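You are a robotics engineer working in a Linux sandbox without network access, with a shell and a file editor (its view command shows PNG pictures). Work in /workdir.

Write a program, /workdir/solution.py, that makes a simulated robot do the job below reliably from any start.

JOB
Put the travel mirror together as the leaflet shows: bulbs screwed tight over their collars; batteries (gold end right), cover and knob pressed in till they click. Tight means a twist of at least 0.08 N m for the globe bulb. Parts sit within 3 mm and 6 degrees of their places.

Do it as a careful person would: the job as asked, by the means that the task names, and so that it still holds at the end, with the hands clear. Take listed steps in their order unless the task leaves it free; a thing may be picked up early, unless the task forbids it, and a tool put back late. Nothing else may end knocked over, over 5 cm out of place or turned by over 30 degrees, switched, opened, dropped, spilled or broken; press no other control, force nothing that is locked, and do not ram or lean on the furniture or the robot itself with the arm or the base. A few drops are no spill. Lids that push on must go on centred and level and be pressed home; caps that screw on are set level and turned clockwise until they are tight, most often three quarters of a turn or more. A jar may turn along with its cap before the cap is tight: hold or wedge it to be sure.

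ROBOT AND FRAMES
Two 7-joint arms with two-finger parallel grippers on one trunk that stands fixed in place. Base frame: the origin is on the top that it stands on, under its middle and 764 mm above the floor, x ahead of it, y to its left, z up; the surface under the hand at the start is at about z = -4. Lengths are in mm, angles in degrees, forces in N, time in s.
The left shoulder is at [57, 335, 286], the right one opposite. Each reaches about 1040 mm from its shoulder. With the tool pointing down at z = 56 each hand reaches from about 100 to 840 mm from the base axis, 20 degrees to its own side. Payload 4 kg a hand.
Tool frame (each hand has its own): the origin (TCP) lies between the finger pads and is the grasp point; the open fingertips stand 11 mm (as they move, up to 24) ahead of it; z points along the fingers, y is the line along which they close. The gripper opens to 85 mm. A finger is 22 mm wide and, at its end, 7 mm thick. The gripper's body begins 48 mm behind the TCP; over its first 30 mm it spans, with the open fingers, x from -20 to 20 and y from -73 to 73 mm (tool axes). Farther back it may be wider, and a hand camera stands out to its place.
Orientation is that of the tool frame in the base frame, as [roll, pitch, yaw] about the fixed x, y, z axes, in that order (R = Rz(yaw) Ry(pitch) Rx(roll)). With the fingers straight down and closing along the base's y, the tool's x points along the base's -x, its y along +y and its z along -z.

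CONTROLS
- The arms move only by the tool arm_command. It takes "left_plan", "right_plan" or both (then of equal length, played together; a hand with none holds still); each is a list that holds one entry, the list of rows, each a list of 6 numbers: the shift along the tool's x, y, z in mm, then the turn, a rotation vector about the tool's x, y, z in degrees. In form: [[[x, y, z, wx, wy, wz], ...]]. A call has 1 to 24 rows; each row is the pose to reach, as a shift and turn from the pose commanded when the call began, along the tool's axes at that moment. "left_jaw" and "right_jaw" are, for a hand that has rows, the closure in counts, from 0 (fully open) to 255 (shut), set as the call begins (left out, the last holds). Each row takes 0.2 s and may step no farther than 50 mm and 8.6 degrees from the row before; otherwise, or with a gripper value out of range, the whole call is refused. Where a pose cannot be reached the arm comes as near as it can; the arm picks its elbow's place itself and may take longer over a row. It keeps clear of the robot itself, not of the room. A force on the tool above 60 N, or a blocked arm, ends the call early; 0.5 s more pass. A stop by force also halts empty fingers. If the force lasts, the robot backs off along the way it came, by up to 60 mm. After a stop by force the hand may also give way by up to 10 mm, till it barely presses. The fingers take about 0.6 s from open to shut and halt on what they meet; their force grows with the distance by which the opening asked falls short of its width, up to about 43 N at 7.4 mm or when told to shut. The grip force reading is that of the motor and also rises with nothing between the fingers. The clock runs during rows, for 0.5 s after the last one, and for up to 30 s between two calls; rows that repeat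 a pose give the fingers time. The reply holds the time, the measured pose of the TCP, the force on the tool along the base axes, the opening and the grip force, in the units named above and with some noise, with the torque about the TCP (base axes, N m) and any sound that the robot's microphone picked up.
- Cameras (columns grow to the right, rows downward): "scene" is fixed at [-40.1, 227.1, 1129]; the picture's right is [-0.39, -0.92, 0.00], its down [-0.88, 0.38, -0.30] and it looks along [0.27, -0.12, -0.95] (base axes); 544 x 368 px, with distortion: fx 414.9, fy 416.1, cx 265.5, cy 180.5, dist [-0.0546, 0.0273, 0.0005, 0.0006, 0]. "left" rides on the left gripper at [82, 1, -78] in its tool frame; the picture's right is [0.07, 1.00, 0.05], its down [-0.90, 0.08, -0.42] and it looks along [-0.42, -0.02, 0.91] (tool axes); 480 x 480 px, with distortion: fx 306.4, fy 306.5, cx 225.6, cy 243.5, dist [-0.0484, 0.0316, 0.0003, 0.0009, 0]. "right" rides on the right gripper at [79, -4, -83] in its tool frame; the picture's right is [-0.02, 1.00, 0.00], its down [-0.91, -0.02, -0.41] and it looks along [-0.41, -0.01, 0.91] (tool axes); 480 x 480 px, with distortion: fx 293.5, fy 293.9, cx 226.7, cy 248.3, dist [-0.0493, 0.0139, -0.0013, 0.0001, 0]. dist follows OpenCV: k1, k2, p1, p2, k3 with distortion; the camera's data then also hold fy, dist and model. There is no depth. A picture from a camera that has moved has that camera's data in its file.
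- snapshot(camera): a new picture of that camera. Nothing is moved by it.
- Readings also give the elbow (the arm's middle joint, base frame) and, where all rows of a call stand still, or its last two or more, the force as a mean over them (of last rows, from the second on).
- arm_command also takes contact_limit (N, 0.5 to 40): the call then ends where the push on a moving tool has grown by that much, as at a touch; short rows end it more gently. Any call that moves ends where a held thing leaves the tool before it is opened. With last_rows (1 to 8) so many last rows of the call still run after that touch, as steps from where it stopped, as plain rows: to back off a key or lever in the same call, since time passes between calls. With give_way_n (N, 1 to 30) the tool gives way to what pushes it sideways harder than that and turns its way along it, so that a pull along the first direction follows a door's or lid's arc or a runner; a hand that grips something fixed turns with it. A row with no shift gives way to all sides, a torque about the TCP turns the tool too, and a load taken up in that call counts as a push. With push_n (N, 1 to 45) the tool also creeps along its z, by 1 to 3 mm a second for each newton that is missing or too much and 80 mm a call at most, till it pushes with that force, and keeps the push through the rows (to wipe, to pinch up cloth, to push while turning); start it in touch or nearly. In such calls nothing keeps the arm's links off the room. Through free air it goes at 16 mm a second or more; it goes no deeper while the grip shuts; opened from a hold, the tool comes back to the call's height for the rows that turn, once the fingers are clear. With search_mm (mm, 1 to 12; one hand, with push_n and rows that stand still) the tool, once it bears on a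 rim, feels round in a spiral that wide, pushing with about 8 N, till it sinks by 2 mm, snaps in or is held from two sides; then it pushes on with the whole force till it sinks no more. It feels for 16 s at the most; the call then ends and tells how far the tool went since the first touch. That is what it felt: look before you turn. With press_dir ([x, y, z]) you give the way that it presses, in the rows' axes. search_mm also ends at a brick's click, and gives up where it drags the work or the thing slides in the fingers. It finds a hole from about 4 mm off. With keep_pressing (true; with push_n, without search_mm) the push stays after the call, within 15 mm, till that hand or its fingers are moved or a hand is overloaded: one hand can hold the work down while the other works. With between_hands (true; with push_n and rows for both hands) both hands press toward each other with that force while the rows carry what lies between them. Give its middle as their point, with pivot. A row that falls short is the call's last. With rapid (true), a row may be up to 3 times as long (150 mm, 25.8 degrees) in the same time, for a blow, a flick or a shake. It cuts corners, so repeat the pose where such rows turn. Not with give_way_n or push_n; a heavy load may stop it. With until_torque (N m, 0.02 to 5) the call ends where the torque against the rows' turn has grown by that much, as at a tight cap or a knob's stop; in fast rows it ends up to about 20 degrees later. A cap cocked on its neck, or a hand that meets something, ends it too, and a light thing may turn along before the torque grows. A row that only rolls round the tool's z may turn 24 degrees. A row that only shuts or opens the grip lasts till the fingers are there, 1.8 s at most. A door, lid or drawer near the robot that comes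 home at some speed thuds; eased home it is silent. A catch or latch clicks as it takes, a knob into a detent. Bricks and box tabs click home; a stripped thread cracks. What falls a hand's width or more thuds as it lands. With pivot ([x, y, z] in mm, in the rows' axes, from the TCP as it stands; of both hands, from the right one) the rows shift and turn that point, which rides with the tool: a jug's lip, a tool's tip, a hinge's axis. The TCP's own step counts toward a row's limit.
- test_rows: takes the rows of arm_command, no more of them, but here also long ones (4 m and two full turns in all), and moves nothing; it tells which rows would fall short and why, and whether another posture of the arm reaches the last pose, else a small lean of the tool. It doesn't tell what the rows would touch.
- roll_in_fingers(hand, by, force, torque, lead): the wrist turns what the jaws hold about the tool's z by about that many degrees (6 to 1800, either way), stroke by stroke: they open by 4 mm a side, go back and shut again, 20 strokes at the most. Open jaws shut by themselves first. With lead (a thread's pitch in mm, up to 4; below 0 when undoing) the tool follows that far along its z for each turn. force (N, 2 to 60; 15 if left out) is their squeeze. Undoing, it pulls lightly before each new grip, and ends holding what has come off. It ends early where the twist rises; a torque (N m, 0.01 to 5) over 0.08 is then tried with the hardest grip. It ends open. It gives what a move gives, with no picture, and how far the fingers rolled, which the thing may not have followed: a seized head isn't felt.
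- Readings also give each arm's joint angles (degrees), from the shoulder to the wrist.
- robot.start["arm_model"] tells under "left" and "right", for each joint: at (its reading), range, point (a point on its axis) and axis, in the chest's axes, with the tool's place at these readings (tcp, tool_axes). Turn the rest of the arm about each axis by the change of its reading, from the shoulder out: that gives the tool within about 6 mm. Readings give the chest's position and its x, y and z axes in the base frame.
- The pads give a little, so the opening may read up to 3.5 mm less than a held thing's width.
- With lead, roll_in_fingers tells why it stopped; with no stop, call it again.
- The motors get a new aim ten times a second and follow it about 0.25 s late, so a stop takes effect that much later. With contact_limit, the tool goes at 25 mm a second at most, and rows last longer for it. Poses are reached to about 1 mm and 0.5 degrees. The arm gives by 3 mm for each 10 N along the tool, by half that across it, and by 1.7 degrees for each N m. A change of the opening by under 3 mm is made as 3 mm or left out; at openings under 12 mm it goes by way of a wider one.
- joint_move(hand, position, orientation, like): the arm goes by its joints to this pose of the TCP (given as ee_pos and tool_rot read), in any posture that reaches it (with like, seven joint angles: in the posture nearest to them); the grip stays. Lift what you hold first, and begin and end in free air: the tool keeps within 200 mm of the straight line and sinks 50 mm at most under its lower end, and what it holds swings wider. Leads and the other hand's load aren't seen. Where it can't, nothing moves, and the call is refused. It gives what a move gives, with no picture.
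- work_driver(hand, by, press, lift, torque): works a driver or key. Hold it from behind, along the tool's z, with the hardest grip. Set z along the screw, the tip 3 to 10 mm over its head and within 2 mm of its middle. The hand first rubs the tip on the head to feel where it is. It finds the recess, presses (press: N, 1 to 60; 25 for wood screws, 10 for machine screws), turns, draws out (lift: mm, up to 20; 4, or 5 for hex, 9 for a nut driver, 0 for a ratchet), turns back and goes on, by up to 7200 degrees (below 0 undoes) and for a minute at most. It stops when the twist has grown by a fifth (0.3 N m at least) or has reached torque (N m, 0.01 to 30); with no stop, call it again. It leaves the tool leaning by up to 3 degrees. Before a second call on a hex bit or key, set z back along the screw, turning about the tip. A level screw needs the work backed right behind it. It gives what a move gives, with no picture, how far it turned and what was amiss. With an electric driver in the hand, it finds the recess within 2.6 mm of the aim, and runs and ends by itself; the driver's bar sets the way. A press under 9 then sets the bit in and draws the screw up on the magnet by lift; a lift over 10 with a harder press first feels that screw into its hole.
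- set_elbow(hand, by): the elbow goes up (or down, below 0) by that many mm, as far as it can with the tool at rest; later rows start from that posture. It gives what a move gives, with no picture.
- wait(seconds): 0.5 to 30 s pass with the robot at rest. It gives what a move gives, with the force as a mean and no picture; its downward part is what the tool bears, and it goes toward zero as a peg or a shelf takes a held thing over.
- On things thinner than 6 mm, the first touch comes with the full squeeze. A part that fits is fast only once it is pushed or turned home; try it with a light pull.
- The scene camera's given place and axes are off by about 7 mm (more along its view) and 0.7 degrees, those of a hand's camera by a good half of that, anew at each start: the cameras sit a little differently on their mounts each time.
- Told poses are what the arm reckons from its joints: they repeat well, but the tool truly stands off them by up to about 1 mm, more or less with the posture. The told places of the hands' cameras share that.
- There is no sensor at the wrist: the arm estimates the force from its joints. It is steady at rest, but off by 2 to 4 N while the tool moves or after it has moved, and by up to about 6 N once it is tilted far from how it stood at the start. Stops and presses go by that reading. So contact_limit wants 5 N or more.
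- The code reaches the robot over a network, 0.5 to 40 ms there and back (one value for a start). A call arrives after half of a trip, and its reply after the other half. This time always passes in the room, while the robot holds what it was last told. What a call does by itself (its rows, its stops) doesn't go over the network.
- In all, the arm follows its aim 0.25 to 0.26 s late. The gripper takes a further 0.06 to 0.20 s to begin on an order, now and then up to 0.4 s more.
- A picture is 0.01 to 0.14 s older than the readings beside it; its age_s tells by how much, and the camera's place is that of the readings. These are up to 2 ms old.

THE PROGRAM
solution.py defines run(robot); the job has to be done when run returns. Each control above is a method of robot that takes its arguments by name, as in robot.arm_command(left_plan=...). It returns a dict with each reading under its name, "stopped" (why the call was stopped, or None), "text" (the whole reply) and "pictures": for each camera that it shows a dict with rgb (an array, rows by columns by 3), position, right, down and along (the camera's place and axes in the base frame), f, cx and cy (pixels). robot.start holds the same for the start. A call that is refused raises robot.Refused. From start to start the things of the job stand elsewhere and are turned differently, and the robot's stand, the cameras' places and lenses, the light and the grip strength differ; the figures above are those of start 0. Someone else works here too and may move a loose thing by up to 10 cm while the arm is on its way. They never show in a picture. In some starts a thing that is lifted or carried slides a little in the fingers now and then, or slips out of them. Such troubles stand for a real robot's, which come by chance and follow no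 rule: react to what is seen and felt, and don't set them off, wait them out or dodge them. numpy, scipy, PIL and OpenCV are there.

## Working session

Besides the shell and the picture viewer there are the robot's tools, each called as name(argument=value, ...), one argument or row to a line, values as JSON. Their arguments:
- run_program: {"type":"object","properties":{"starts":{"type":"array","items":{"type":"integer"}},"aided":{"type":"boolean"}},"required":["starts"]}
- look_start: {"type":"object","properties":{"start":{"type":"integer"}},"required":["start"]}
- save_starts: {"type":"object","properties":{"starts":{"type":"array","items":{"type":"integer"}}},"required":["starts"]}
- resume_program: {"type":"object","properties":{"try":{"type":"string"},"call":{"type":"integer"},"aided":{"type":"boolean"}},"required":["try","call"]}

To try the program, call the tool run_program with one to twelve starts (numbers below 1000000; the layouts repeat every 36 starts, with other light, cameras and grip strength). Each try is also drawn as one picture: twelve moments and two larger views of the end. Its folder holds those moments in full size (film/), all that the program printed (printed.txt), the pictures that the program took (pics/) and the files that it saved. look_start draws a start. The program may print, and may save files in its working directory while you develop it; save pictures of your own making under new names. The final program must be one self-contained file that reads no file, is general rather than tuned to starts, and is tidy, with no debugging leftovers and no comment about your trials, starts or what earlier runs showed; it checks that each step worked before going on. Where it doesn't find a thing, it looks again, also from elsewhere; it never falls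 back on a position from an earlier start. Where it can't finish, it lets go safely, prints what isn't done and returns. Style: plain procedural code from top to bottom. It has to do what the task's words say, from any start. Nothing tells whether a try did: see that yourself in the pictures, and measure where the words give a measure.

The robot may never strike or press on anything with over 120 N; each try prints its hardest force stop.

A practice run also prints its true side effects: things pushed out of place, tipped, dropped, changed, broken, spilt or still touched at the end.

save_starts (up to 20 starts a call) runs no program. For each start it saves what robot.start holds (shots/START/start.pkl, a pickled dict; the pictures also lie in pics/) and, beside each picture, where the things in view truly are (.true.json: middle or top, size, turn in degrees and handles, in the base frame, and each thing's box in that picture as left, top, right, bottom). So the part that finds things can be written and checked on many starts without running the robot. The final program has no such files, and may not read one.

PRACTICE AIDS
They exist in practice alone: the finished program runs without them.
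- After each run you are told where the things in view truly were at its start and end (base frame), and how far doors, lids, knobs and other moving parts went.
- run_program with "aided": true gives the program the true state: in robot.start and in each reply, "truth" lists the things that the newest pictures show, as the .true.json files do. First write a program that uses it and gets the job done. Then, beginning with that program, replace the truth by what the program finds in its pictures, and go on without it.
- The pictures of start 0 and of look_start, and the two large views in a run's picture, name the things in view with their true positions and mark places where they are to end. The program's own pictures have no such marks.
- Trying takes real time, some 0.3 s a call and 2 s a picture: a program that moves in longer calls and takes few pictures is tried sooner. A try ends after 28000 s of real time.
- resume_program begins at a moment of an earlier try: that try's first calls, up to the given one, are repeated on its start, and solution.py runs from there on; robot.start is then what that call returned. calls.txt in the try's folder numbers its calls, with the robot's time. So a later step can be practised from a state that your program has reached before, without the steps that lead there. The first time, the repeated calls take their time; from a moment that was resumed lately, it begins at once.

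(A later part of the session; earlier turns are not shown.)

run_program(
  starts=[8,11,12,13,14,15,16,17,19,20,42,61],
  aided=true,
)

```text
start 8: the program ran to its end; ended at 1239 s after 763 calls; force stops 0; side effects: none; picture: runs/021_start8/film.png
truly, at the start (base frame, mm): travel mirror middle [376.0, -111.0, 24.0], turned -77.0 degrees; chrome collar middle [310.0, -577.0, 6.0], turned 92.0 degrees; chrome collar middle [401.0, -384.0, 14.0], turned -77.0 degrees; chrome collar middle [193.0, -469.0, 6.0], turned -175.0 degrees; chrome collar middle [326.0, -337.0, 14.0], turned -77.0 degrees; chrome collar middle [378.0, -515.0, 14.0], turned 97.0 degrees; chrome collar middle [354.0, -459.0, 14.0], turned -77.0 degrees; globe bulb middle [400.0, 384.0, 14.0], turned -102.0 degrees; globe bulb middle [465.0, 217.0, 24.0], turned 6.0 degrees; globe bulb middle [366.0, 119.0, 35.0], turned -77.0 degrees; globe bulb middle [482.0, 110.0, 25.0], turned 179.0 degrees; globe bulb middle [372.0, 263.0, 25.0], turned 6.0 degrees; globe bulb middle [256.0, 244.0, 24.0], turned -84.0 degrees; battery middle [464.0, -304.0, 13.0], turned 13.0 degrees; battery middle [564.0, -522.0, 5.0], turned -126.0 degrees; battery middle [484.0, -394.0, 13.0], turned -167.0 degrees
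truly, at the end (base frame, mm): travel mirror middle [377.0, -112.0, 24.0], turned -77.0 degrees; chrome collar middle [317.0, -7.0, 34.0], turned 120.0 degrees; chrome collar middle [377.0, 8.0, 34.0], turned -110.0 degrees; chrome collar middle [438.0, 23.0, 34.0], turned 140.0 degrees; chrome collar middle [369.0, -234.0, 34.0], turned 12.0 degrees; chrome collar middle [431.0, -219.0, 34.0], turned -130.0 degrees; chrome collar middle [491.0, -204.0, 34.0], turned 59.0 degrees; globe bulb middle [316.0, -6.0, 54.0], turned 50.0 degrees; globe bulb middle [369.0, -233.0, 54.0], turned 142.0 degrees; globe bulb middle [377.0, 8.0, 54.0], turned 28.0 degrees; globe bulb middle [439.0, 23.0, 54.0], turned -74.0 degrees; globe bulb middle [492.0, -205.0, 54.0], turned -89.0 degrees; globe bulb middle [431.0, -219.0, 54.0], turned -26.0 degrees; battery cover middle [275.0, -109.0, 36.0], turned -77.0 degrees; dimmer knob middle [307.0, -249.0, 35.0], turned -48.0 degrees; dragon t-shirt middle [315.0, -899.0, 39.0], its own corners (two of the hem, then the upper outer ends) [[173.0, -887.0, 0.0], [311.0, -881.0, -1.0], [249.0, -993.0, 1.0], [230.0, -838.0, -1.0]], the middle of its top edge [453.0, -876.0, 7.0], 13% lying open

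start 11: the program ran to its end; ended at 1213 s after 760 calls; force stops 0; side effects: none; picture: runs/021_start11/film.png
truly, at the start (base frame, mm): travel mirror middle [325.0, 131.0, 25.0], turned -84.0 degrees; chrome collar middle [268.0, -278.0, 15.0], turned -110.0 degrees; chrome collar middle [315.0, -146.0, 15.0], turned -84.0 degrees; chrome collar middle [322.0, -210.0, 15.0], turned -84.0 degrees; chrome collar middle [117.0, -54.0, 6.0], turned -163.0 degrees; chrome collar middle [129.0, -151.0, 6.0], turned -28.0 degrees; chrome collar middle [258.0, -217.0, 15.0], turned -84.0 degrees; globe bulb middle [414.0, 372.0, 37.0], turned -84.0 degrees; globe bulb middle [455.0, 459.0, 26.0], turned 112.0 degrees; globe bulb middle [443.0, 313.0, 26.0], turned -172.0 degrees; globe bulb middle [389.0, 536.0, 26.0], turned -148.0 degrees; globe bulb middle [301.0, 492.0, 23.0], turned -171.0 degrees; globe bulb middle [244.0, 476.0, 26.0], turned -71.0 degrees; battery middle [388.0, -74.0, 14.0], turned 6.0 degrees; battery middle [417.0, -276.0, 12.0], turned 100.0 degrees; battery middle [398.0, -167.0, 14.0], turned -174.0 degrees
truly, at the end (base frame, mm): travel mirror middle [325.0, 133.0, 25.0], turned -84.0 degrees; chrome collar middle [302.0, 11.0, 36.0], turned -56.0 degrees; chrome collar middle [429.0, 25.0, 36.0], turned 11.0 degrees; chrome collar middle [405.0, 260.0, 36.0], turned -56.0 degrees; globe bulb middle [405.0, 260.0, 56.0], turned 168.0 degrees; globe bulb middle [365.0, 18.0, 56.0], turned -24.0 degrees; globe bulb middle [341.0, 254.0, 56.0], turned -60.0 degrees; globe bulb middle [302.0, 12.0, 56.0], turned -102.0 degrees; globe bulb middle [429.0, 25.0, 56.0], turned -26.0 degrees; globe bulb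 middle [278.0, 247.0, 56.0], turned -133.0 degrees; battery cover middle [223.0, 149.0, 37.0], turned -84.0 degrees; dimmer knob middle [238.0, 3.0, 36.0], turned -47.0 degrees; dragon t-shirt middle [166.0, -643.0, 40.0], its own corners (two of the hem, then the upper outer ends) [[27.0, -613.0, 1.0], [165.0, -625.0, 0.0], [89.0, -727.0, 2.0], [89.0, -572.0, 0.0]], the middle of its top edge [306.0, -637.0, 8.0], 13% lying open; rust skirt middle [339.0, 907.0, 8.0], its own corners (two of the hem, then the upper outer ends) [[102.0, 1127.0, 0.0], [152.0, 643.0, 0.0], [582.0, 756.0, 8.0], [546.0, 1104.0, 8.0]], the middle of its top edge [563.0, 940.0, 8.0], 100% lying open; ironing pad middle [340.0, 907.0, 3.0], turned -84.0 degrees

start 12: the program ran to its end; ended at 1249 s after 774 calls; force stops 0; side effects: none; picture: runs/021_start12/film.png
truly, at the start (base frame, mm): travel mirror middle [306.0, 107.0, 20.0], turned -88.0 degrees; chrome collar middle [274.0, -111.0, 9.0], turned -88.0 degrees; chrome collar middle [276.0, -177.0, 9.0], turned -88.0 degrees; chrome collar middle [278.0, -242.0, 9.0], turned -88.0 degrees; chrome collar middle [208.0, -113.0, 9.0], turned -88.0 degrees; chrome collar middle [113.0, -220.0, 1.0], turned 82.0 degrees; chrome collar middle [187.0, -295.0, 9.0], turned -72.0 degrees; globe bulb middle [415.0, 347.0, 32.0], turned -88.0 degrees; globe bulb middle [412.0, 420.0, 32.0], turned -88.0 degrees; globe bulb middle [269.0, 343.0, 32.0], turned -150.0 degrees; globe bulb middle [332.0, 496.0, 21.0], turned -24.0 degrees; globe bulb middle [248.0, 474.0, 21.0], turned -146.0 degrees; globe bulb middle [397.0, 486.0, 21.0], turned 88.0 degrees; battery middle [356.0, -108.0, 9.0], turned 2.0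 degrees; battery middle [358.0, -156.0, 9.0], turned -178.0 degrees; battery middle [359.0, -204.0, 9.0], turned -178.0 degrees
truly, at the end (base frame, mm): travel mirror middle [306.0, 107.0, 20.0], turned -88.0 degrees; chrome collar middle [340.0, -14.0, 31.0], turned 31.0 degrees; chrome collar middle [396.0, 232.0, 31.0], turned -131.0 degrees; chrome collar middle [405.0, -11.0, 31.0], turned 33.0 degrees; chrome collar middle [273.0, -16.0, 31.0], turned 4.0 degrees; chrome collar middle [265.0, 227.0, 31.0], turned 36.0 degrees; chrome collar middle [331.0, 230.0, 31.0], turned -99.0 degrees; globe bulb middle [396.0, 232.0, 51.0], turned 7.0 degrees; globe bulb middle [265.0, 227.0, 51.0], turned 23.0 degrees; globe bulb middle [331.0, 229.0, 51.0], turned -70.0 degrees; globe bulb middle [340.0, -14.0, 51.0], turned -156.0 degrees; globe bulb middle [405.0, -12.0, 51.0], turned 97.0 degrees; globe bulb middle [274.0, -16.0, 51.0], turned 57.0 degrees; battery cover middle [202.0, 130.0, 32.0], turned 92.0 degrees; dimmer knob middle [207.0, -21.0, 31.0], turned 23.0 degrees; dragon t-shirt middle [94.0, -653.0, 34.0], its own corners (two of the hem, then the upper outer ends) [[-43.0, -614.0, -5.0], [93.0, -636.0, -6.0], [10.0, -733.0, -4.0], [22.0, -577.0, -6.0]], the middle of its top edge [233.0, -658.0, 2.0], 13% lying open

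start 13: the program ran to its end; ended at 1330 s after 791 calls; force stops 0; side effects: none; picture: runs/021_start13/film.png
truly, at the start (base frame, mm): travel mirror middle [308.0, 131.0, 24.0], turned -85.0 degrees; chrome collar middle [287.0, -89.0, 13.0], turned -85.0 degrees; chrome collar middle [127.0, -174.0, 4.0], turned -135.0 degrees; chrome collar middle [203.0, -281.0, 13.0], turned -27.0 degrees; chrome collar middle [72.0, -67.0, 4.0], turned 22.0 degrees; chrome collar middle [227.0, -160.0, 13.0], turned -85.0 degrees; chrome collar middle [232.0, -225.0, 13.0], turned -85.0 degrees; globe bulb middle [404.0, 377.0, 35.0], turned -85.0 degrees; globe bulb middle [450.0, 444.0, 25.0], turned 133.0 degrees; globe bulb middle [331.0, 371.0, 35.0], turned -85.0 degrees; globe bulb middle [384.0, 528.0, 21.0], turned 66.0 degrees; globe bulb middle [257.0, 309.0, 25.0], turned -128.0 degrees; globe bulb middle [278.0, 508.0, 21.0], turned 161.0 degrees; battery middle [369.0, -81.0, 12.0], turned 5.0 degrees; battery middle [373.0, -129.0, 12.0], turned -175.0 degrees; battery middle [377.0, -177.0, 12.0], turned -175.0 degrees
truly, at the end (base frame, mm): travel mirror middle [308.0, 134.0, 24.0], turned -85.0 degrees; chrome collar middle [326.0, 259.0, 34.0], turned -97.0 degrees; chrome collar middle [259.0, 252.0, 34.0], turned -142.0 degrees; chrome collar middle [392.0, 264.0, 34.0], turned -38.0 degrees; chrome collar middle [413.0, 22.0, 34.0], turned 118.0 degrees; chrome collar middle [283.0, 9.0, 34.0], turned 23.0 degrees; chrome collar middle [348.0, 16.0, 34.0], turned 27.0 degrees; globe bulb middle [391.0, 264.0, 55.0], turned -152.0 degrees; globe bulb middle [348.0, 16.0, 55.0], turned -50.0 degrees; globe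 bulb middle [326.0, 258.0, 55.0], turned -166.0 degrees; globe bulb middle [260.0, 252.0, 55.0], turned -34.0 degrees; globe bulb middle [283.0, 9.0, 55.0], turned 171.0 degrees; globe bulb middle [414.0, 22.0, 55.0], turned 87.0 degrees; battery cover middle [203.0, 151.0, 36.0], turned 95.0 degrees; dimmer knob middle [217.0, 1.0, 35.0], turned -20.0 degrees; dragon t-shirt middle [135.0, -639.0, 38.0], its own corners (two of the hem, then the upper outer ends) [[-4.0, -607.0, -2.0], [134.0, -622.0, -2.0], [56.0, -723.0, -1.0], [59.0, -567.0, -3.0]], the middle of its top edge [275.0, -637.0, 5.0], 13% lying open

start 14: the program ran to its end; ended at 1357 s after 854 calls; force stops 0; side effects: none; picture: runs/021_start14/film.png
truly, at the start (base frame, mm): travel mirror middle [328.0, 72.0, 19.0], turned -93.0 degrees; chrome collar middle [276.0, -146.0, 8.0], turned -93.0 degrees; chrome collar middle [272.0, -212.0, 8.0], turned -93.0 degrees; chrome collar middle [268.0, -278.0, 8.0], turned -93.0 degrees; chrome collar middle [104.0, -48.0, -1.0], turned -58.0 degrees; chrome collar middle [228.0, -328.0, 8.0], turned -33.0 degrees; chrome collar middle [28.0, -190.0, -1.0], turned -90.0 degrees; globe bulb middle [413.0, 444.0, 17.0], turned 22.0 degrees; globe bulb middle [480.0, 464.0, 20.0], turned 111.0 degrees; globe bulb middle [335.0, 444.0, 19.0], turned -19.0 degrees; globe bulb middle [503.0, 307.0, 21.0], turned 63.0 degrees; globe bulb middle [313.0, 313.0, 31.0], turned -146.0 degrees; globe bulb middle [317.0, 386.0, 31.0], turned 12.0 degrees; battery middle [359.0, -150.0, 7.0], turned -3.0 degrees; battery middle [356.0, -198.0, 7.0], turned 177.0 degrees; battery middle [353.0, -247.0, 7.0], turned 177.0 degrees
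truly, at the end (base frame, mm): travel mirror middle [329.0, 72.0, 19.0], turned -93.0 degrees; chrome collar middle [432.0, 189.0, 30.0], turned -140.0 degrees; chrome collar middle [365.0, 193.0, 30.0], turned -125.0 degrees; chrome collar middle [284.0, -49.0, 30.0], turned 23.0 degrees; chrome collar middle [299.0, 198.0, 30.0], turned -49.0 degrees; chrome collar middle [351.0, -52.0, 30.0], turned 26.0 degrees; chrome collar middle [417.0, -57.0, 30.0], turned -33.0 degrees; globe bulb middle [299.0, 198.0, 51.0], turned 119.0 degrees; globe bulb middle [350.0, -52.0, 51.0], turned 110.0 degrees; globe bulb middle [417.0, -57.0, 51.0], turned 131.0 degrees; globe bulb middle [284.0, -48.0, 51.0], turned 121.0 degrees; globe bulb middle [365.0, 194.0, 51.0], turned 63.0 degrees; globe bulb middle [432.0, 190.0, 51.0], turned 177.0 degrees; battery cover middle [226.0, 106.0, 31.0], turned -93.0 degrees; dimmer knob middle [217.0, -46.0, 30.0], turned -51.0 degrees; dragon t-shirt middle [49.0, -667.0, 33.0], its own corners (two of the hem, then the upper outer ends) [[-84.0, -615.0, -7.0], [50.0, -649.0, -7.0], [-41.0, -738.0, -6.0], [-16.0, -585.0, -8.0]], the middle of its top edge [187.0, -684.0, 0.0], 13% lying open

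start 15: the program ran to its end; ended at 1559 s after 977 calls; force stops 0; side effects: none; picture: runs/021_start15/film.png
truly, at the start (base frame, mm): travel mirror middle [365.0, 92.0, 19.0], turned -93.0 degrees; chrome collar middle [330.0, -351.0, -1.0], turned -81.0 degrees; chrome collar middle [311.0, -196.0, 8.0], turned -93.0 degrees; chrome collar middle [308.0, -264.0, 8.0], turned -93.0 degrees; chrome collar middle [247.0, -126.0, 8.0], turned -93.0 degrees; chrome collar middle [244.0, -193.0, 8.0], turned -93.0 degrees; globe bulb middle [500.0, 267.0, 20.0], turned -66.0 degrees; globe bulb middle [542.0, 366.0, 20.0], turned -121.0 degrees; globe bulb middle [421.0, 332.0, 31.0], turned -27.0 degrees; globe bulb middle [425.0, 407.0, 31.0], turned -179.0 degrees; globe bulb middle [512.0, 476.0, 20.0], turned 111.0 degrees; globe bulb middle [383.0, 465.0, 20.0], turned 148.0 degrees; battery middle [399.0, -132.0, 7.0], turned -3.0 degrees; battery middle [464.0, -318.0, 7.0], turned -51.0 degrees; battery middle [394.0, -231.0, 7.0], turned 177.0 degrees; battery middle [377.0, -299.0, 7.0], turned -155.0 degrees
truly, at the end (base frame, mm): travel mirror middle [366.0, 92.0, 19.0], turned -93.0 degrees; chrome collar middle [321.0, -31.0, 30.0], turned -52.0 degrees; globe bulb middle [607.0, 285.0, 11.0], turned -161.0 degrees; battery cover middle [261.0, 125.0, 32.0], turned -93.0 degrees; dimmer knob middle [254.0, -30.0, 31.0], turned -49.0 degrees; dragon t-shirt middle [93.0, -649.0, 33.0], its own corners (two of the hem, then the upper outer ends) [[-41.0, -599.0, -7.0], [94.0, -631.0, -7.0], [3.0, -722.0, -6.0], [27.0, -568.0, -8.0]], the middle of its top edge [231.0, -665.0, 0.0], 13% lying open
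truly, parts that move: laptop lid turns from 0 (shut) to 125 (open) degrees: 110.1 at the start, 110.1 to 110.1 on the way, 110.1 at the end; lint roller's sticky roll turns from 0 (shut) to 360 (open) degrees: 0 at the start, 0 to 0 on the way, 0 at the end; iron heat dial turns from 0 (shut) to 270 (open) degrees: 0 at the start, 0 to 0 on the way, 0 at the end
Not done: 1 x bulb.

start 16: the program ran to its end; ended at 1221 s after 742 calls; force stops 0; side effects: none; picture: runs/021_start16/film.png
truly, at the start (base frame, mm): travel mirror middle [351.0, 123.0, 27.0], turned -99.0 degrees; chrome collar middle [130.0, -37.0, 7.0], turned -25.0 degrees; chrome collar middle [268.0, -146.0, 16.0], turned -99.0 degrees; chrome collar middle [258.0, -209.0, 16.0], turned -99.0 degrees; chrome collar middle [215.0, -71.0, 16.0], turned -99.0 degrees; chrome collar middle [69.0, -227.0, 7.0], turned -84.0 degrees; chrome collar middle [154.0, -258.0, 16.0], turned 149.0 degrees; globe bulb middle [550.0, 358.0, 29.0], turned 20.0 degrees; globe bulb middle [442.0, 467.0, 24.0], turned -40.0 degrees; globe bulb middle [404.0, 298.0, 29.0], turned -100.0 degrees; globe bulb middle [481.0, 483.0, 27.0], turned 130.0 degrees; globe bulb middle [360.0, 357.0, 38.0], turned -99.0 degrees; globe bulb middle [372.0, 427.0, 38.0], turned -99.0 degrees; battery middle [358.0, -94.0, 15.0], turned -9.0 degrees; battery middle [351.0, -141.0, 15.0], turned 171.0 degrees; battery middle [313.0, -318.0, 7.0], turned -107.0 degrees
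truly, at the end (base frame, mm): travel mirror middle [349.0, 123.0, 27.0], turned -99.0 degrees; chrome collar middle [458.0, 227.0, 37.0], turned -66.0 degrees; chrome collar middle [295.0, 11.0, 37.0], turned 11.0 degrees; chrome collar middle [359.0, 1.0, 37.0], turned 11.0 degrees; chrome collar middle [332.0, 247.0, 37.0], turned -109.0 degrees; chrome collar middle [422.0, -9.0, 37.0], turned -18.0 degrees; chrome collar middle [395.0, 237.0, 37.0], turned 52.0 degrees; globe bulb middle [295.0, 11.0, 57.0], turned -164.0 degrees; globe bulb middle [423.0, -9.0, 57.0], turned -132.0 degrees; globe bulb middle [331.0, 247.0, 57.0], turned 99.0 degrees; globe bulb middle [359.0, 1.0, 57.0], turned -20.0 degrees; globe bulb middle [459.0, 228.0, 57.0], turned 109.0 degrees; globe bulb middle [395.0, 237.0, 57.0], turned 79.0 degrees; battery cover middle [252.0, 165.0, 39.0], turned 81.0 degrees; dimmer knob middle [230.0, 19.0, 38.0], turned -35.0 degrees; dragon t-shirt middle [-4.0, -583.0, 41.0], its own corners (two of the hem, then the upper outer ends) [[-131.0, -518.0, 2.0], [-1.0, -565.0, 1.0], [-101.0, -645.0, 3.0], [-60.0, -495.0, 1.0]], the middle of its top edge [132.0, -614.0, 9.0], 13% lying open

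start 17: the program ran to its end; ended at 1367 s after 832 calls; force stops 0; side effects: none; picture: runs/021_start17/film.png
truly, at the start (base frame, mm): travel mirror middle [344.0, -120.0, 26.0], turned -94.0 degrees; chrome collar middle [291.0, -330.0, 15.0], turned -94.0 degrees; chrome collar middle [286.0, -395.0, 15.0], turned -94.0 degrees; chrome collar middle [40.0, -225.0, 6.0], turned 172.0 degrees; chrome collar middle [222.0, -390.0, 15.0], turned -94.0 degrees; chrome collar middle [217.0, -455.0, 15.0], turned -94.0 degrees; globe bulb middle [467.0, 43.0, 23.0], turned -66.0 degrees; globe bulb middle [457.0, 234.0, 27.0], turned -27.0 degrees; globe bulb middle [403.0, 109.0, 37.0], turned -94.0 degrees; globe bulb middle [408.0, 180.0, 37.0], turned -94.0 degrees; globe bulb middle [526.0, 188.0, 27.0], turned -147.0 degrees; globe bulb middle [359.0, 253.0, 27.0], turned -113.0 degrees; battery middle [371.0, -335.0, 14.0], turned -4.0 degrees; battery middle [426.0, -540.0, 13.0], turned 78.0 degrees; battery middle [349.0, -528.0, 14.0], turned -114.0 degrees; battery middle [361.0, -477.0, 14.0], turned -4.0 degrees
truly, at the end (base frame, mm): travel mirror middle [341.0, -121.0, 26.0], turned -94.0 degrees; chrome collar middle [425.0, -247.0, 36.0], turned 76.0 degrees; chrome collar middle [313.0, 0.0, 36.0], turned -98.0 degrees; globe bulb middle [377.0, -4.0, 56.0], turned -121.0 degrees; globe bulb middle [361.0, -243.0, 56.0], turned 34.0 degrees; globe bulb middle [442.0, -8.0, 56.0], turned -56.0 degrees; globe bulb middle [313.0, 1.0, 56.0], turned -132.0 degrees; globe bulb middle [297.0, -238.0, 56.0], turned 159.0 degrees; globe bulb middle [426.0, -247.0, 56.0], turned -133.0 degrees; battery cover middle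 [241.0, -88.0, 38.0], turned -94.0 degrees; dimmer knob middle [231.0, -236.0, 37.0], turned -36.0 degrees; dragon t-shirt middle [55.0, -855.0, 40.0], its own corners (two of the hem, then the upper outer ends) [[-77.0, -802.0, 1.0], [56.0, -837.0, 0.0], [-36.0, -925.0, 2.0], [-9.0, -772.0, 0.0]], the middle of its top edge [193.0, -874.0, 8.0], 13% lying open; laptop middle [407.0, -772.0, 7.0], turned -81.0 degrees

start 19: the program ran to its end; ended at 1700 s after 988 calls; force stops 0; side effects: none; picture: runs/021_start19/film.png
truly, at the start (base frame, mm): travel mirror middle [329.0, 93.0, 18.0], turned -96.0 degrees; chrome collar middle [265.0, -342.0, -1.0], turned 7.0 degrees; chrome collar middle [263.0, -178.0, 8.0], turned -96.0 degrees; chrome collar middle [256.0, -242.0, 8.0], turned -96.0 degrees; chrome collar middle [83.0, -48.0, -1.0], turned 65.0 degrees; chrome collar middle [199.0, -171.0, 8.0], turned -96.0 degrees; chrome collar middle [193.0, -235.0, 8.0], turned -96.0 degrees; globe bulb middle [465.0, 311.0, 29.0], turned -96.0 degrees; globe bulb middle [516.0, 402.0, 20.0], turned 44.0 degrees; globe bulb middle [383.0, 267.0, 19.0], turned 60.0 degrees; globe bulb middle [300.0, 268.0, 15.0], turned -78.0 degrees; globe bulb middle [411.0, 474.0, 19.0], turned 133.0 degrees; globe bulb middle [366.0, 442.0, 21.0], turned 71.0 degrees; battery middle [350.0, -121.0, 7.0], turned -6.0 degrees; battery middle [344.0, -168.0, 7.0], turned 174.0 degrees; battery middle [340.0, -215.0, 7.0], turned 174.0 degrees
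truly, at the end (base frame, mm): travel mirror middle [330.0, 93.0, 18.0], turned -96.0 degrees; chrome collar middle [371.0, 208.0, 28.0], turned -150.0 degrees; chrome collar middle [409.0, -35.0, 28.0], turned 18.0 degrees; chrome collar middle [282.0, -21.0, 28.0], turned 21.0 degrees; chrome collar middle [307.0, 215.0, 28.0], turned 131.0 degrees; chrome collar middle [435.0, 201.0, 28.0], turned -145.0 degrees; chrome collar middle [344.0, -28.0, 28.0], turned -3.0 degrees; globe bulb middle [435.0, 201.0, 48.0], turned 139.0 degrees; globe bulb middle [281.0, -21.0, 48.0], turned 87.0 degrees; globe bulb middle [307.0, 215.0, 48.0], turned -141.0 degrees; globe bulb middle [371.0, 208.0, 48.0], turned 179.0 degrees; globe bulb middle [345.0, -28.0, 48.0], turned -153.0 degrees; globe bulb middle [408.0, -35.0, 48.0], turned 87.0 degrees; battery cover middle [232.0, 131.0, 30.0], turned 84.0 degrees; dimmer knob middle [216.0, -16.0, 29.0], turned -30.0 degrees; dragon t-shirt middle [17.0, -633.0, 33.0], its own corners (two of the hem, then the upper outer ends) [[-114.0, -575.0, -7.0], [19.0, -615.0, -7.0], [-77.0, -700.0, -6.0], [-44.0, -547.0, -7.0]], the middle of its top edge [154.0, -656.0, 1.0], 13% lying open

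start 20: the program ran to its end; ended at 1260 s after 773 calls; force stops 0; side effects: none; picture: runs/021_start20/film.png
truly, at the start (base frame, mm): travel mirror middle [341.0, 44.0, 18.0], turned -99.0 degrees; chrome collar middle [272.0, -157.0, 8.0], turned -99.0 degrees; chrome collar middle [262.0, -220.0, 8.0], turned -99.0 degrees; chrome collar middle [253.0, -283.0, 8.0], turned -99.0 degrees; chrome collar middle [246.0, -383.0, -1.0], turned 61.0 degrees; chrome collar middle [200.0, -210.0, 8.0], turned -99.0 degrees; chrome collar middle [72.0, -197.0, -1.0], turned -93.0 degrees; globe bulb middle [530.0, 197.0, 16.0], turned -30.0 degrees; globe bulb middle [498.0, 322.0, 29.0], turned -99.0 degrees; globe bulb middle [526.0, 388.0, 16.0], turned 158.0 degrees; globe bulb middle [429.0, 333.0, 29.0], turned -99.0 degrees; globe bulb middle [413.0, 202.0, 16.0], turned -98.0 degrees; globe bulb middle [431.0, 409.0, 19.0], turned -117.0 degrees; battery middle [351.0, -169.0, 7.0], turned -9.0 degrees; battery middle [343.0, -215.0, 7.0], turned 171.0 degrees; battery middle [385.0, -408.0, -1.0], turned 90.0 degrees
truly, at the end (base frame, mm): travel mirror middle [341.0, 45.0, 18.0], turned -98.0 degrees; chrome collar middle [322.0, 167.0, 28.0], turned -94.0 degrees; chrome collar middle [353.0, -75.0, 28.0], turned -2.0 degrees; chrome collar middle [447.0, 149.0, 28.0], turned -152.0 degrees; chrome collar middle [384.0, 159.0, 28.0], turned -21.0 degrees; chrome collar middle [416.0, -84.0, 28.0], turned 13.0 degrees; chrome collar middle [290.0, -67.0, 28.0], turned -54.0 degrees; globe bulb middle [321.0, 166.0, 48.0], turned -34.0 degrees; globe bulb middle [384.0, 158.0, 48.0], turned 145.0 degrees; globe bulb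 middle [353.0, -75.0, 48.0], turned -116.0 degrees; globe bulb middle [447.0, 150.0, 48.0], turned 160.0 degrees; globe bulb middle [416.0, -83.0, 48.0], turned 105.0 degrees; globe bulb middle [290.0, -67.0, 48.0], turned 5.0 degrees; battery cover middle [246.0, 84.0, 30.0], turned 82.0 degrees; dimmer knob middle [226.0, -60.0, 29.0], turned -24.0 degrees; dragon t-shirt middle [-8.0, -664.0, 33.0], its own corners (two of the hem, then the upper outer ends) [[-135.0, -600.0, -6.0], [-5.0, -647.0, -7.0], [-104.0, -727.0, -5.0], [-64.0, -576.0, -7.0]], the middle of its top edge [129.0, -694.0, 1.0], 13% lying open

start 42: the program ran to its end; ended at 1664 s after 977 calls; force stops 0; side effects: none; picture: runs/021_start42/film.png
truly, at the start (base frame, mm): travel mirror middle [306.0, 41.0, 18.0], turned -93.0 degrees; chrome collar middle [258.0, -168.0, 7.0], turned -93.0 degrees; chrome collar middle [254.0, -232.0, 7.0], turned -93.0 degrees; chrome collar middle [251.0, -296.0, 7.0], turned -93.0 degrees; chrome collar middle [197.0, -367.0, 4.0], turned 102.0 degrees; chrome collar middle [190.0, -229.0, 7.0], turned -93.0 degrees; globe bulb middle [495.0, 225.0, 21.0], turned -18.0 degrees; globe bulb middle [631.0, 311.0, 7.0], turned -69.0 degrees; globe bulb middle [403.0, 203.0, 17.0], turned -91.0 degrees; globe bulb middle [479.0, 418.0, 19.0], turned 57.0 degrees; globe bulb middle [331.0, 214.0, 18.0], turned -107.0 degrees; globe bulb middle [395.0, 390.0, 18.0], turned 77.0 degrees; battery middle [337.0, -172.0, 6.0], turned -3.0 degrees; battery middle [335.0, -219.0, 6.0], turned 177.0 degrees; battery middle [379.0, -401.0, -2.0], turned -127.0 degrees; battery middle [330.0, -312.0, 6.0], turned -3.0 degrees
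truly, at the end (base frame, mm): travel mirror middle [304.0, 42.0, 18.0], turned -93.0 degrees; chrome collar middle [389.0, -80.0, 28.0], turned 8.0 degrees; chrome collar middle [262.0, -75.0, 28.0], turned -5.0 degrees; chrome collar middle [274.0, 162.0, 28.0], turned -81.0 degrees; chrome collar middle [338.0, 158.0, 28.0], turned -16.0 degrees; chrome collar middle [326.0, -78.0, 28.0], turned 25.0 degrees; globe bulb middle [274.0, 162.0, 48.0], turned -79.0 degrees; globe bulb middle [390.0, -81.0, 48.0], turned 22.0 degrees; globe bulb middle [262.0, -75.0, 48.0], turned -30.0 degrees; globe bulb middle [326.0, -78.0, 48.0], turned 69.0 degrees; battery cover middle [205.0, 73.0, 30.0], turned -93.0 degrees; dimmer knob middle [197.0, -73.0, 29.0], turned -51.0 degrees; dragon t-shirt middle [31.0, -700.0, 32.0], its own corners (two of the hem, then the upper outer ends) [[-102.0, -649.0, -7.0], [32.0, -682.0, -7.0], [-59.0, -772.0, -6.0], [-34.0, -618.0, -8.0]], the middle of its top edge [170.0, -716.0, 0.0], 13% lying open; laptop middle [346.0, -642.0, -1.0], turned -100.0 degrees; laptop power button middle [394.0, -819.0, 0.0], slid to -0.0 (shut 0.0, open 2.0)
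truly, parts that move: laptop lid turns from 0 (shut) to 125 (open) degrees: 110.1 at the start, 110.1 to 110.1 on the way, 110.1 at the end; lint roller's sticky roll turns from 0 (shut) to 360 (open) degrees: 0 at the start, 0 to 0 on the way, 0 at the end; iron heat dial turns from 0 (shut) to 270 (open) degrees: 0 at the start, 0 to 0 on the way, 0 at the end; laptop power button slides from 0 (shut) to 2 (open) mm: -0 at the start, -0 to -0 on the way, -0 at the end

start 61: the program ran to its end; ended at 1541 s after 882 calls; force stops 0; side effects: none; picture: runs/021_start61/film.png
truly, at the start (base frame, mm): travel mirror middle [439.0, -1.0, 22.0], turned 129.0 degrees; chrome collar middle [493.0, 268.0, 2.0], turned -86.0 degrees; chrome collar middle [289.0, 244.0, 11.0], turned 129.0 degrees; chrome collar middle [247.0, 296.0, 11.0], turned 129.0 degrees; chrome collar middle [177.0, 365.0, 2.0], turned -4.0 degrees; chrome collar middle [403.0, 378.0, 2.0], turned 45.0 degrees; chrome collar middle [377.0, 449.0, 2.0], turned 33.0 degrees; globe bulb middle [500.0, -259.0, 34.0], turned 80.0 degrees; globe bulb middle [488.0, -331.0, 22.0], turned 165.0 degrees; globe bulb middle [663.0, -298.0, 19.0], turned 34.0 degrees; globe bulb middle [714.0, -302.0, 23.0], turned -110.0 degrees; globe bulb middle [613.0, -166.0, 34.0], turned -62.0 degrees; globe bulb middle [544.0, -388.0, 23.0], turned 147.0 degrees; battery middle [267.0, 140.0, 10.0], turned -141.0 degrees; battery middle [237.0, 178.0, 10.0], turned 39.0 degrees; battery middle [206.0, 215.0, 10.0], turned 39.0 degrees
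truly, at the end (base frame, mm): travel mirror middle [440.0, 2.0, 22.0], turned 129.0 degrees; chrome collar middle [444.0, -153.0, 33.0], turned -31.0 degrees; chrome collar middle [546.0, -69.0, 33.0], turned 170.0 degrees; chrome collar middle [495.0, -111.0, 33.0], turned 99.0 degrees; globe bulb middle [443.0, -153.0, 53.0], turned 18.0 degrees; globe bulb middle [391.0, 121.0, 53.0], turned 96.0 degrees; globe bulb middle [546.0, -69.0, 53.0], turned 37.0 degrees; globe bulb middle [288.0, 37.0, 53.0], turned 177.0 degrees; globe bulb middle [494.0, -111.0, 53.0], turned -124.0 degrees; globe bulb middle [340.0, 79.0, 53.0], turned -87.0 degrees; battery cover middle [538.0, 47.0, 34.0], turned -51.0 degrees; dimmer knob middle [442.0, 165.0, 33.0], turned 111.0 degrees; dragon t-shirt middle [143.0, 732.0, 36.0], its own corners (two of the hem, then the upper outer ends) [[276.0, 784.0, -4.0], [154.0, 718.0, -4.0], [161.0, 845.0, -3.0], [247.0, 715.0, -4.0]], the middle of its top edge [30.0, 650.0, 4.0], 13% lying open; lint roller middle [241.0, -591.0, 19.0], turned 129.0 degrees; leather belt middle [166.0, -613.0, -3.0], its own corners (two of the hem, then the upper outer ends) [[-123.0, -236.0, -1.0], [-147.0, -256.0, -1.0], [455.0, -990.0, -1.0], [480.0, -970.0, -1.0]], the middle of its top edge [468.0, -980.0, -1.0], 100% lying open; lint roller's sticky roll middle [208.0, -550.0, 19.0], turned to -0.0 degrees (shut 0.0, open 360.0)
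truly, parts that move: lint roller's sticky roll turns from 0 (shut) to 360 (open) degrees: -0 at the start, -0 to -0 on the way, -0 at the end
```

```bash
cd /workdir; cp -r dev/src dev/src_bak3; ls; ls tries 2>/dev/null | tail -20; cat dev/sum.sh; wc -l dev/src/*
```

```text
dev
pics
runs
shots
solution.py
start0
v
#!/bin/bash
# short summary of a run's log
for d in "$@"; do echo "## $d"; grep -n "=====\|PRINT\|^plan\|CRASH\| joi " /workdir/runs/$d/log.txt | sed -E -e 's/===== ([a-z]{3})[a-z]* \[ *(-?[0-9]+)[.0-9]* +(-?[0-9]+).*/\1(\2,\3)/' -e 's/^[0-9]+:plan [a-z]+ ([a-z]+) (.)[a-z]+ cost ([0-9]+).* lean ([0-9]+).* w ([0-9]+).*/\1-\2c\3l\4/' -e 's/PRINT Trouble: (.*)/<<\1>>/' -e 's/^([0-9]+):#.* joi .*/J/' | cut -c1-${W:-110} | tr '\n' ' '; echo; done
  163 dev/src/10_head.py
   50 dev/src/15_kinds.py
  135 dev/src/20_world.py
  183 dev/src/30_arm.py
  170 dev/src/40_vision.py
  260 dev/src/50_mirror.py
  304 dev/src/60_parts.py
  187 dev/src/70_plan.py
  220 dev/src/80_handle.py
  208 dev/src/90_job.py
   86 dev/src/95_dev.py
 1966 total
```

```bash
cd /workdir; ls runs | grep ^021; dev/sum.sh $(ls runs | grep ^021)
```

```text
021_start11
021_start12
021_start13
021_start14
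021_start15
021_start16
021_start17
021_start19
021_start20
021_start42
021_start61
021_start8
## 021_start11
92:bat(398,-167) seat-rc6l0 131:bat(415,-277) seat-rc10l2 148:<<the part slipped out of the fingers>> 151:bat(402,-214) seat-rc8l0 187:bat(388,-74) seat-rc11l0 221:bat(401,-106) seat-rc4l0 255:cov(193,406) seat-rc11l0 298:kno(477,-99) seat-rc3l0 335:col(117,-54) seat-rc7l6 362:col(323,-210) seat-rc4l0 395:col(259,-216) seat-rc6l6 422:col(269,-277) seat-rc6l12 456:col(315,-147) seat-rc4l0 483:col(130,-149) seat-lc9l0 516:bul(444,304) tray-lc9l15 542:bul(413,371) seat-lc1l0 601:bul(343,363) seat-lc1l0 655:bul(236,473) spot-lc21l12 682:bul(462,-109) tray-lc7l30 709:bul(407,442) seat-lc3l0 764:bul(305,485) tray-lc11l42 792:bul(413,372) seat-lc1l0 850:bul(462,466) tray-lc16l30 878:bul(343,364) seat-lc1l0 937:bul(393,527) tray-lc9l42 964:bul(343,364) seat-lc1l0 
## 021_start12
J 99:bat(358,-204) seat-rc6l0 129:bat(357,-156) seat-rc6l0 159:bat(362,-328) seat-lc23l8 177:<<the fingers did not close on the battery's sides>> 180:bat(353,-107) seat-lc6l0 211:bat(360,-323) spot-rc19l12 239:bat(402,-239) seat-rc7l0 270:cov(191,398) seat-rc10l12 284:<<the right arm cannot get there>> 285:cov(191,397) seat-rc11l0 300:<<the right arm cannot get there>> 301:cov(191,397) seat-lc13l20 342:kno(444,-139) seat-lc4l0 366:<<the knob does not go into its seat>> 368:<<no hand can get there>> 370:<<no hand can get there>> 372:<<no hand can get there>> 374:<<no hand can get there>> 378:kno(207,-18) seat-lc7l3 420:col(187,-297) seat-lc6l6 452:col(277,-243) seat-lc5l0 479:col(274,-112) seat-lc4l0 506:col(275,-177) seat-lc4l0 533:col(208,-114) seat-lc4l0 561:col(111,-220) seat-lc9l12 589:bul(269,342) seat-lc6l6 646:bul(415,346) seat-lc1l0 704:bul(412,419) seat-lc4l0 763:bul(239,498) tray-lc9l52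 790:bul(413,418) seat-lc1l0 847:bul(331,512) tray-lc11l52 876:bul(414,418) seat-lc1l0 938:bul(374,479) tray-rc7l42 968:bul(413,348) seat-lc1l0 
## 021_start13
93:bat(394,-264) spot-lc26l12 106:<<the fingers did not close on the battery's sides>> 109:bat(371,-128) seat-rc6l0 142:bat(375,-177) seat-rc5l0 172:bat(368,-80) seat-rc10l30 209:bat(464,-193) seat-rc6l0 247:cov(177,417) seat-lc13l20 284:kno(461,-109) seat-lc4l0 315:col(72,-67) seat-lc8l6 342:col(232,-225) seat-lc5l0 373:col(203,-281) seat-lc5l0 402:col(224,-159) seat-lc4l0 433:col(287,-88) seat-lc4l0 463:col(127,-174) seat-lc9l12 493:bul(260,302) spot-lc14l30 519:bul(404,376) seat-lc1l0 583:bul(331,371) seat-lc2l0 644:bul(376,531) tray-lc6l15 671:bul(325,443) seat-lc6l6 740:bul(282,502) tray-rc8l52 768:bul(403,377) seat-lc1l0 835:bul(445,437) spot-lc18l12 860:bul(326,-100) tray-lc6l15 885:bul(325,443) seat-lc1l0 946:bul(445,-119) tray-rc7l15 979:bul(325,444) seat-lc1l0 
## 021_start14
98:bat(395,-329) seat-lc12l27 117:<<the battery is no longer where it was>> 118:bat(357,-149) seat-rc9l0 153:bat(353,-247) seat-rc5l0 183:bat(356,-197) seat-rc5l0 215:bat(395,-329) seat-rc12l6 250:cov(237,377) seat-rc10l0 289:<<the cover did not click>> 292:cov(224,105) seat-rc8l0 328:<<the cover did not click>> 331:cov(224,106) seat-rc8l0 369:kno(444,-190) seat-rc3l0 408:col(28,-190) seat-lc13l12 426:<<the collar is no longer where it was>> 427:col(276,-145) seat-lc4l0 458:col(272,-211) seat-lc4l0 485:col(122,-220) seat-lc7l6 514:col(227,-326) seat-lc6l2 543:col(268,-277) seat-lc4l0 570:col(103,-47) seat-lc6l0 597:bul(315,385) seat-lc2l0 655:bul(312,312) seat-lc3l0 713:bul(408,436) tray-lc11l15 740:bul(462,377) seat-lc2l0 794:bul(337,451) spot-lc10l15 820:bul(430,-168) tray-rc4l42 851:bul(386,309) seat-rc4l6 913:bul(471,461) tray-rc12l52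 948:bul(464,377) seat-lc1l0 1011:bul(509,308) spot-lc15l0 1036:bul(430,-168) tray-lc4l30 1064:bul(390,381) seat-lc1l0 
## 021_start15
95:bat(376,-298) seat-rc9l0 127:bat(392,-232) seat-rc5l0 158:bat(397,-131) seat-rc8l0 188:bat(463,-317) seat-rc5l0 222:cov(271,399) seat-rc11l6 265:kno(484,-175) seat-rc3l0 278:<<the knob is no longer where it was>> 279:kno(427,-235) seat-rc3l0 312:col(243,-192) seat-rc7l12 339:col(247,-125) seat-rc5l6 367:col(307,-264) seat-rc5l6 394:col(310,-195) seat-rc4l6 424:col(329,-352) seat-rc8l0 454:col(79,-220) seat-lc9l6 490:bul(496,273) 498:<<the bulb is not where it was seen>> 499:bul(510,272) tray-lc9l15 525:bul(421,332) seat-lc1l0 583:bul(425,405) seat-lc1l0 642:bul(500,402) seat-lc1l0 706:bul(390,458) spot-lc17l12 733:bul(470,-151) tray-rc4l42 765:bul(495,329) seat-lc1l0 828:bul(490,459) tray-lc10l42 855:bul(350,410) seat-lc1l0 915:===== search bulb 1029:===== search bulb 1061:bul(615,278) 1068:<<the bulb is not where it was seen>> 1069:===== search bulb 1200:PRINT Not done: 1 x bulb. 
## 021_start16
95:bat(312,-317) seat-rc11l6 130:bat(355,-364) spot-rc24l12 145:<<the part slipped out of the fingers>> 148:bat(356,-93) seat-rc7l0 184:bat(350,-140) seat-rc5l0 219:bat(359,-222) seat-rc7l0 258:cov(293,427) seat-lc6l0 304:kno(436,-140) seat-lc3l0 334:col(68,-226) seat-lc9l12 361:col(257,-209) seat-lc4l0 391:col(268,-145) seat-lc4l0 418:col(215,-71) seat-lc4l0 448:col(129,-36) seat-lc5l0 478:col(156,-256) seat-lc7l4 507:bul(406,291) tray-lc14l30 537:bul(359,357) seat-lc1l0 596:bul(370,427) seat-lc1l0 653:bul(511,404) seat-lc1l0 712:bul(433,468) tray-lc13l12 738:bul(359,357) seat-lc1l0 796:bul(554,353) spot-lc13l15 823:bul(479,482) tray-lc7l30 851:bul(512,404) seat-lc1l0 915:bul(422,-147) tray-lc5l42 941:bul(511,405) seat-lc1l0 
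## 021_start17
102:bat(370,-335) seat-rc7l0 137:bat(349,-527) seat-rc5l0 176:bat(360,-477) seat-rc7l0 212:bat(426,-540) spot-rc15l10 236:bat(376,-436) seat-rc9l0 266:cov(260,174) seat-rc5l0 301:kno(454,-375) seat-rc8l12 331:col(222,-391) seat-lc10l6 345:<<the left arm cannot get there>> 346:col(216,-454) seat-lc10l20 380:col(117,-422) spot-rc12l40 406:col(411,-353) seat-rc3l0 439:col(286,-395) seat-rc6l6 466:col(291,-331) seat-rc6l12 496:col(221,-390) seat-rc10l20 525:col(38,-225) seat-lc14l12 560:bul(460,46) tray-lc15l12 586:bul(402,109) seat-lc1l0 648:bul(478,175) seat-lc1l0 709:bul(407,179) seat-lc1l0 773:bul(350,255) tray-rc13l30 803:bul(409,180) seat-rc1l0 866:bul(451,226) spot-lc12l15 895:bul(431,330) tray-lc5l42 922:bul(474,103) seat-lc1l0 982:bul(527,177) spot-lc19l12 1007:bul(432,330) tray-rc2l52 1037:bul(479,175) seat-rc2l0 
## 021_start19
93:bat(309,-384) spot-lc57l20 123:bat(340,-215) seat-lc9l15 149:<<the battery does not go into its seat>> 161:bat(428,-255) seat-lc8l0 197:bat(349,-121) seat-lc5l0 227:bat(345,-168) seat-lc6l0 257:bat(562,625) seat-lc15l12 271:<<the fingers did not close on the battery's sides>> 274:bat(274,-99) 287:<<the battery is not where it was seen>> 288:bat(561,627) spot-lc24l12 304:<<the fingers did not close on the battery's sides>> 307:bat(274,-99) seat-rc6l0 349:cov(256,388) seat-rc10l12 369:<<the cover is no longer where it was>> 370:cov(234,410) seat-lc15l12 405:kno(430,-164) seat-lc4l0 438:col(262,-177) seat-lc5l0 465:col(82,-49) seat-lc8l12 489:<<the collar does not go over its socket>> 499:col(256,-242) seat-lc4l0 529:col(191,-234) seat-lc5l0 559:col(200,-170) seat-lc5l0 589:col(265,-341) seat-lc9l12 619:col(332,-134) seat-lc4l0 648:bul(294,272) tray-rc21l12 678:bul(375,270) spot-rc23l12 712:bul(325,325) seat-rc3l0 774:bul(465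,310) seat-lc1l0 840:bul(413,-172) tray-lc5l30 866:bul(402,388) seat-lc2l0 930:bul(363,450) spot-lc13l15 957:bul(414,-172) tray-rc5l30 988:bul(473,381) seat-lc1l0 1054:bul(405,466) tray-rc8l52 1085:bul(402,388) seat-lc1l0 1155:bul(523,399) spot-lc11l15 1182:bul(413,-171) tray-rc5l30 1214:bul(473,380) seat-lc1l0 
## 021_start20
89:bat(344,-214) seat-rc6l0 125:bat(385,-407) seat-rc16l12 163:bat(327,-306) seat-lc5l0 201:bat(349,-167) seat-lc5l0 231:cov(284,340) seat-lc10l12 262:kno(428,-214) seat-lc4l0 301:col(199,-209) seat-lc5l0 333:col(265,-220) seat-lc4l0 360:col(72,-197) seat-lc7l6 387:col(273,-157) seat-lc3l0 417:col(253,-282) seat-lc4l0 444:col(245,-382) seat-lc6l6 469:<<the collar does not go over its socket>> 480:col(333,-180) seat-lc3l0 510:bul(406,205) spot-lc17l0 536:bul(524,192) tray-lc9l15 565:bul(429,333) seat-lc1l0 628:bul(498,322) seat-lc1l0 696:bul(359,344) seat-lc1l0 758:bul(413,-222) tray-lc5l15 786:bul(498,322) seat-lc1l0 849:bul(530,382) tray-lc9l30 876:bul(428,333) seat-lc1l0 939:bul(438,405) tray-lc12l42 965:bul(487,252) seat-lc1l0 
## 021_start42
92:bat(335,-217) seat-lc10l6 127:bat(330,-310) seat-lc7l0 163:bat(335,-170) seat-lc5l0 198:bat(379,-400) seat-rc7l6 217:<<the part slipped out of the fingers>> 220:bat(370,-194) 227:<<the battery is not where it was seen>> 228:bat(371,-248) seat-rc4l0 258:cov(217,331) seat-rc7l0 293:kno(420,-209) seat-rc3l0 327:col(195,-366) 340:<<the collar is not where it was seen>> 341:col(258,-167) seat-lc5l0 368:col(77,-238) seat-lc10l12 382:<<the left arm cannot get there>> 383:col(191,-228) seat-lc5l0 410:col(256,-231) seat-lc5l0 439:col(251,-295) seat-lc5l0 469:col(198,-369) seat-rc15l19 505:col(77,-238) seat-lc12l20 543:bul(325,217) spot-lc23l0 568:bul(398,205) spot-lc18l0 596:bul(497,225) spot-rc19l52 629:bul(426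,-331) spot-lc13l30 659:bul(427,-331) 674:<<the bulb is not where it was seen>> 675:bul(405,-218) tray-rc7l30 704:bul(364,338) seat-lc1l0 769:bul(623,308) spot-lc9l0 795:bul(407,-189) tray-lc5l15 824:bul(357,266) seat-lc1l0 881:bul(423,-307) tray-rc6l30 912:bul(363,338) seat-rc5l6 969:bul(310,-191) tray-rc8l30 995:bul(363,338) seat-lc5l0 1056:bul(401,389) spot-lc17l12 1082:bul(405,-217) tray-rc6l30 1115:bul(363,338) seat-lc1l0 1178:bul(475,420) tray-lc21l30 1215:bul(430,264) seat-lc1l0 
## 021_start61
93:bat(236,178) seat-rc5l0 130:bat(204,216) seat-rc6l0 165:bat(109,258) spot-lc16l40 185:<<the left arm cannot get there>> 186:bat(266,143) seat-lc7l0 223:bat(109,257) spot-rc19l30 252:bat(381,257) seat-rc5l0 286:cov(788,-74) seat-lc14l20 327:kno(177,113) seat-lc6l6 363:col(404,377) seat-lc3l0 391:col(246,295) seat-lc8l12 422:col(177,365) seat-rc6l6 439:<<the right arm cannot get there>> 440:col(288,245) seat-rc4l0 467:col(376,449) seat-lc2l0 500:col(493,268) seat-lc3l0 527:col(176,367) seat-rc8l6 563:bul(501,-258) seat-rc1l0 627:bul(613,-163) seat-rc1l0 688:bul(657,-297) tray-lc10l52 720:bul(502,-258) seat-rc1l0 785:bul(724,-300) spot-rc14l0 818:bul(381,256) tray-lc3l52 847:bul(558,-211) seat-rc5l0 913:bul(549,-379) tray-rc8l42 941:bul(500,-257) seat-rc1l0 1004:bul(491,-322) spot-rc13l0 1030:bul(382,257) tray-lc4l52 1062:bul(557,-211) seat-rc1l0 
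## 021_start8
85:bat(484,-394) seat-rc4l0 119:bat(563,-522) seat-rc7l6 156:bat(492,-440) seat-rc5l0 193:bat(463,-305) seat-rc6l0 228:cov(213,136) seat-rc5l0 259:kno(550,-318) seat-rc5l0 296:col(308,-577) seat-rc3l0 328:col(352,-460) seat-rc3l0 358:col(377,-515) seat-rc3l3 390:col(326,-337) seat-rc4l6 417:col(400,-385) seat-rc3l0 445:col(194,-469) seat-rc9l12 474:bul(366,117) seat-rc1l0 538:bul(402,374) tray-rc3l52 567:bul(433,133) seat-rc1l0 626:bul(373,252) tray-rc10l42 653:bul(434,132) seat-rc1l0 711:bul(247,241) spot-rc13l0 737:bul(219,78) tray-rc9l15 763:bul(434,133) seat-rc1l0 829:bul(465,206) spot-lc25l0 858:bul(481,102) tray-lc18l30 887:bul(351,186) seat-lc1l0 945:bul(413,349) tray-lc8l15 970:bul(282,170) seat-lc2l0 
```

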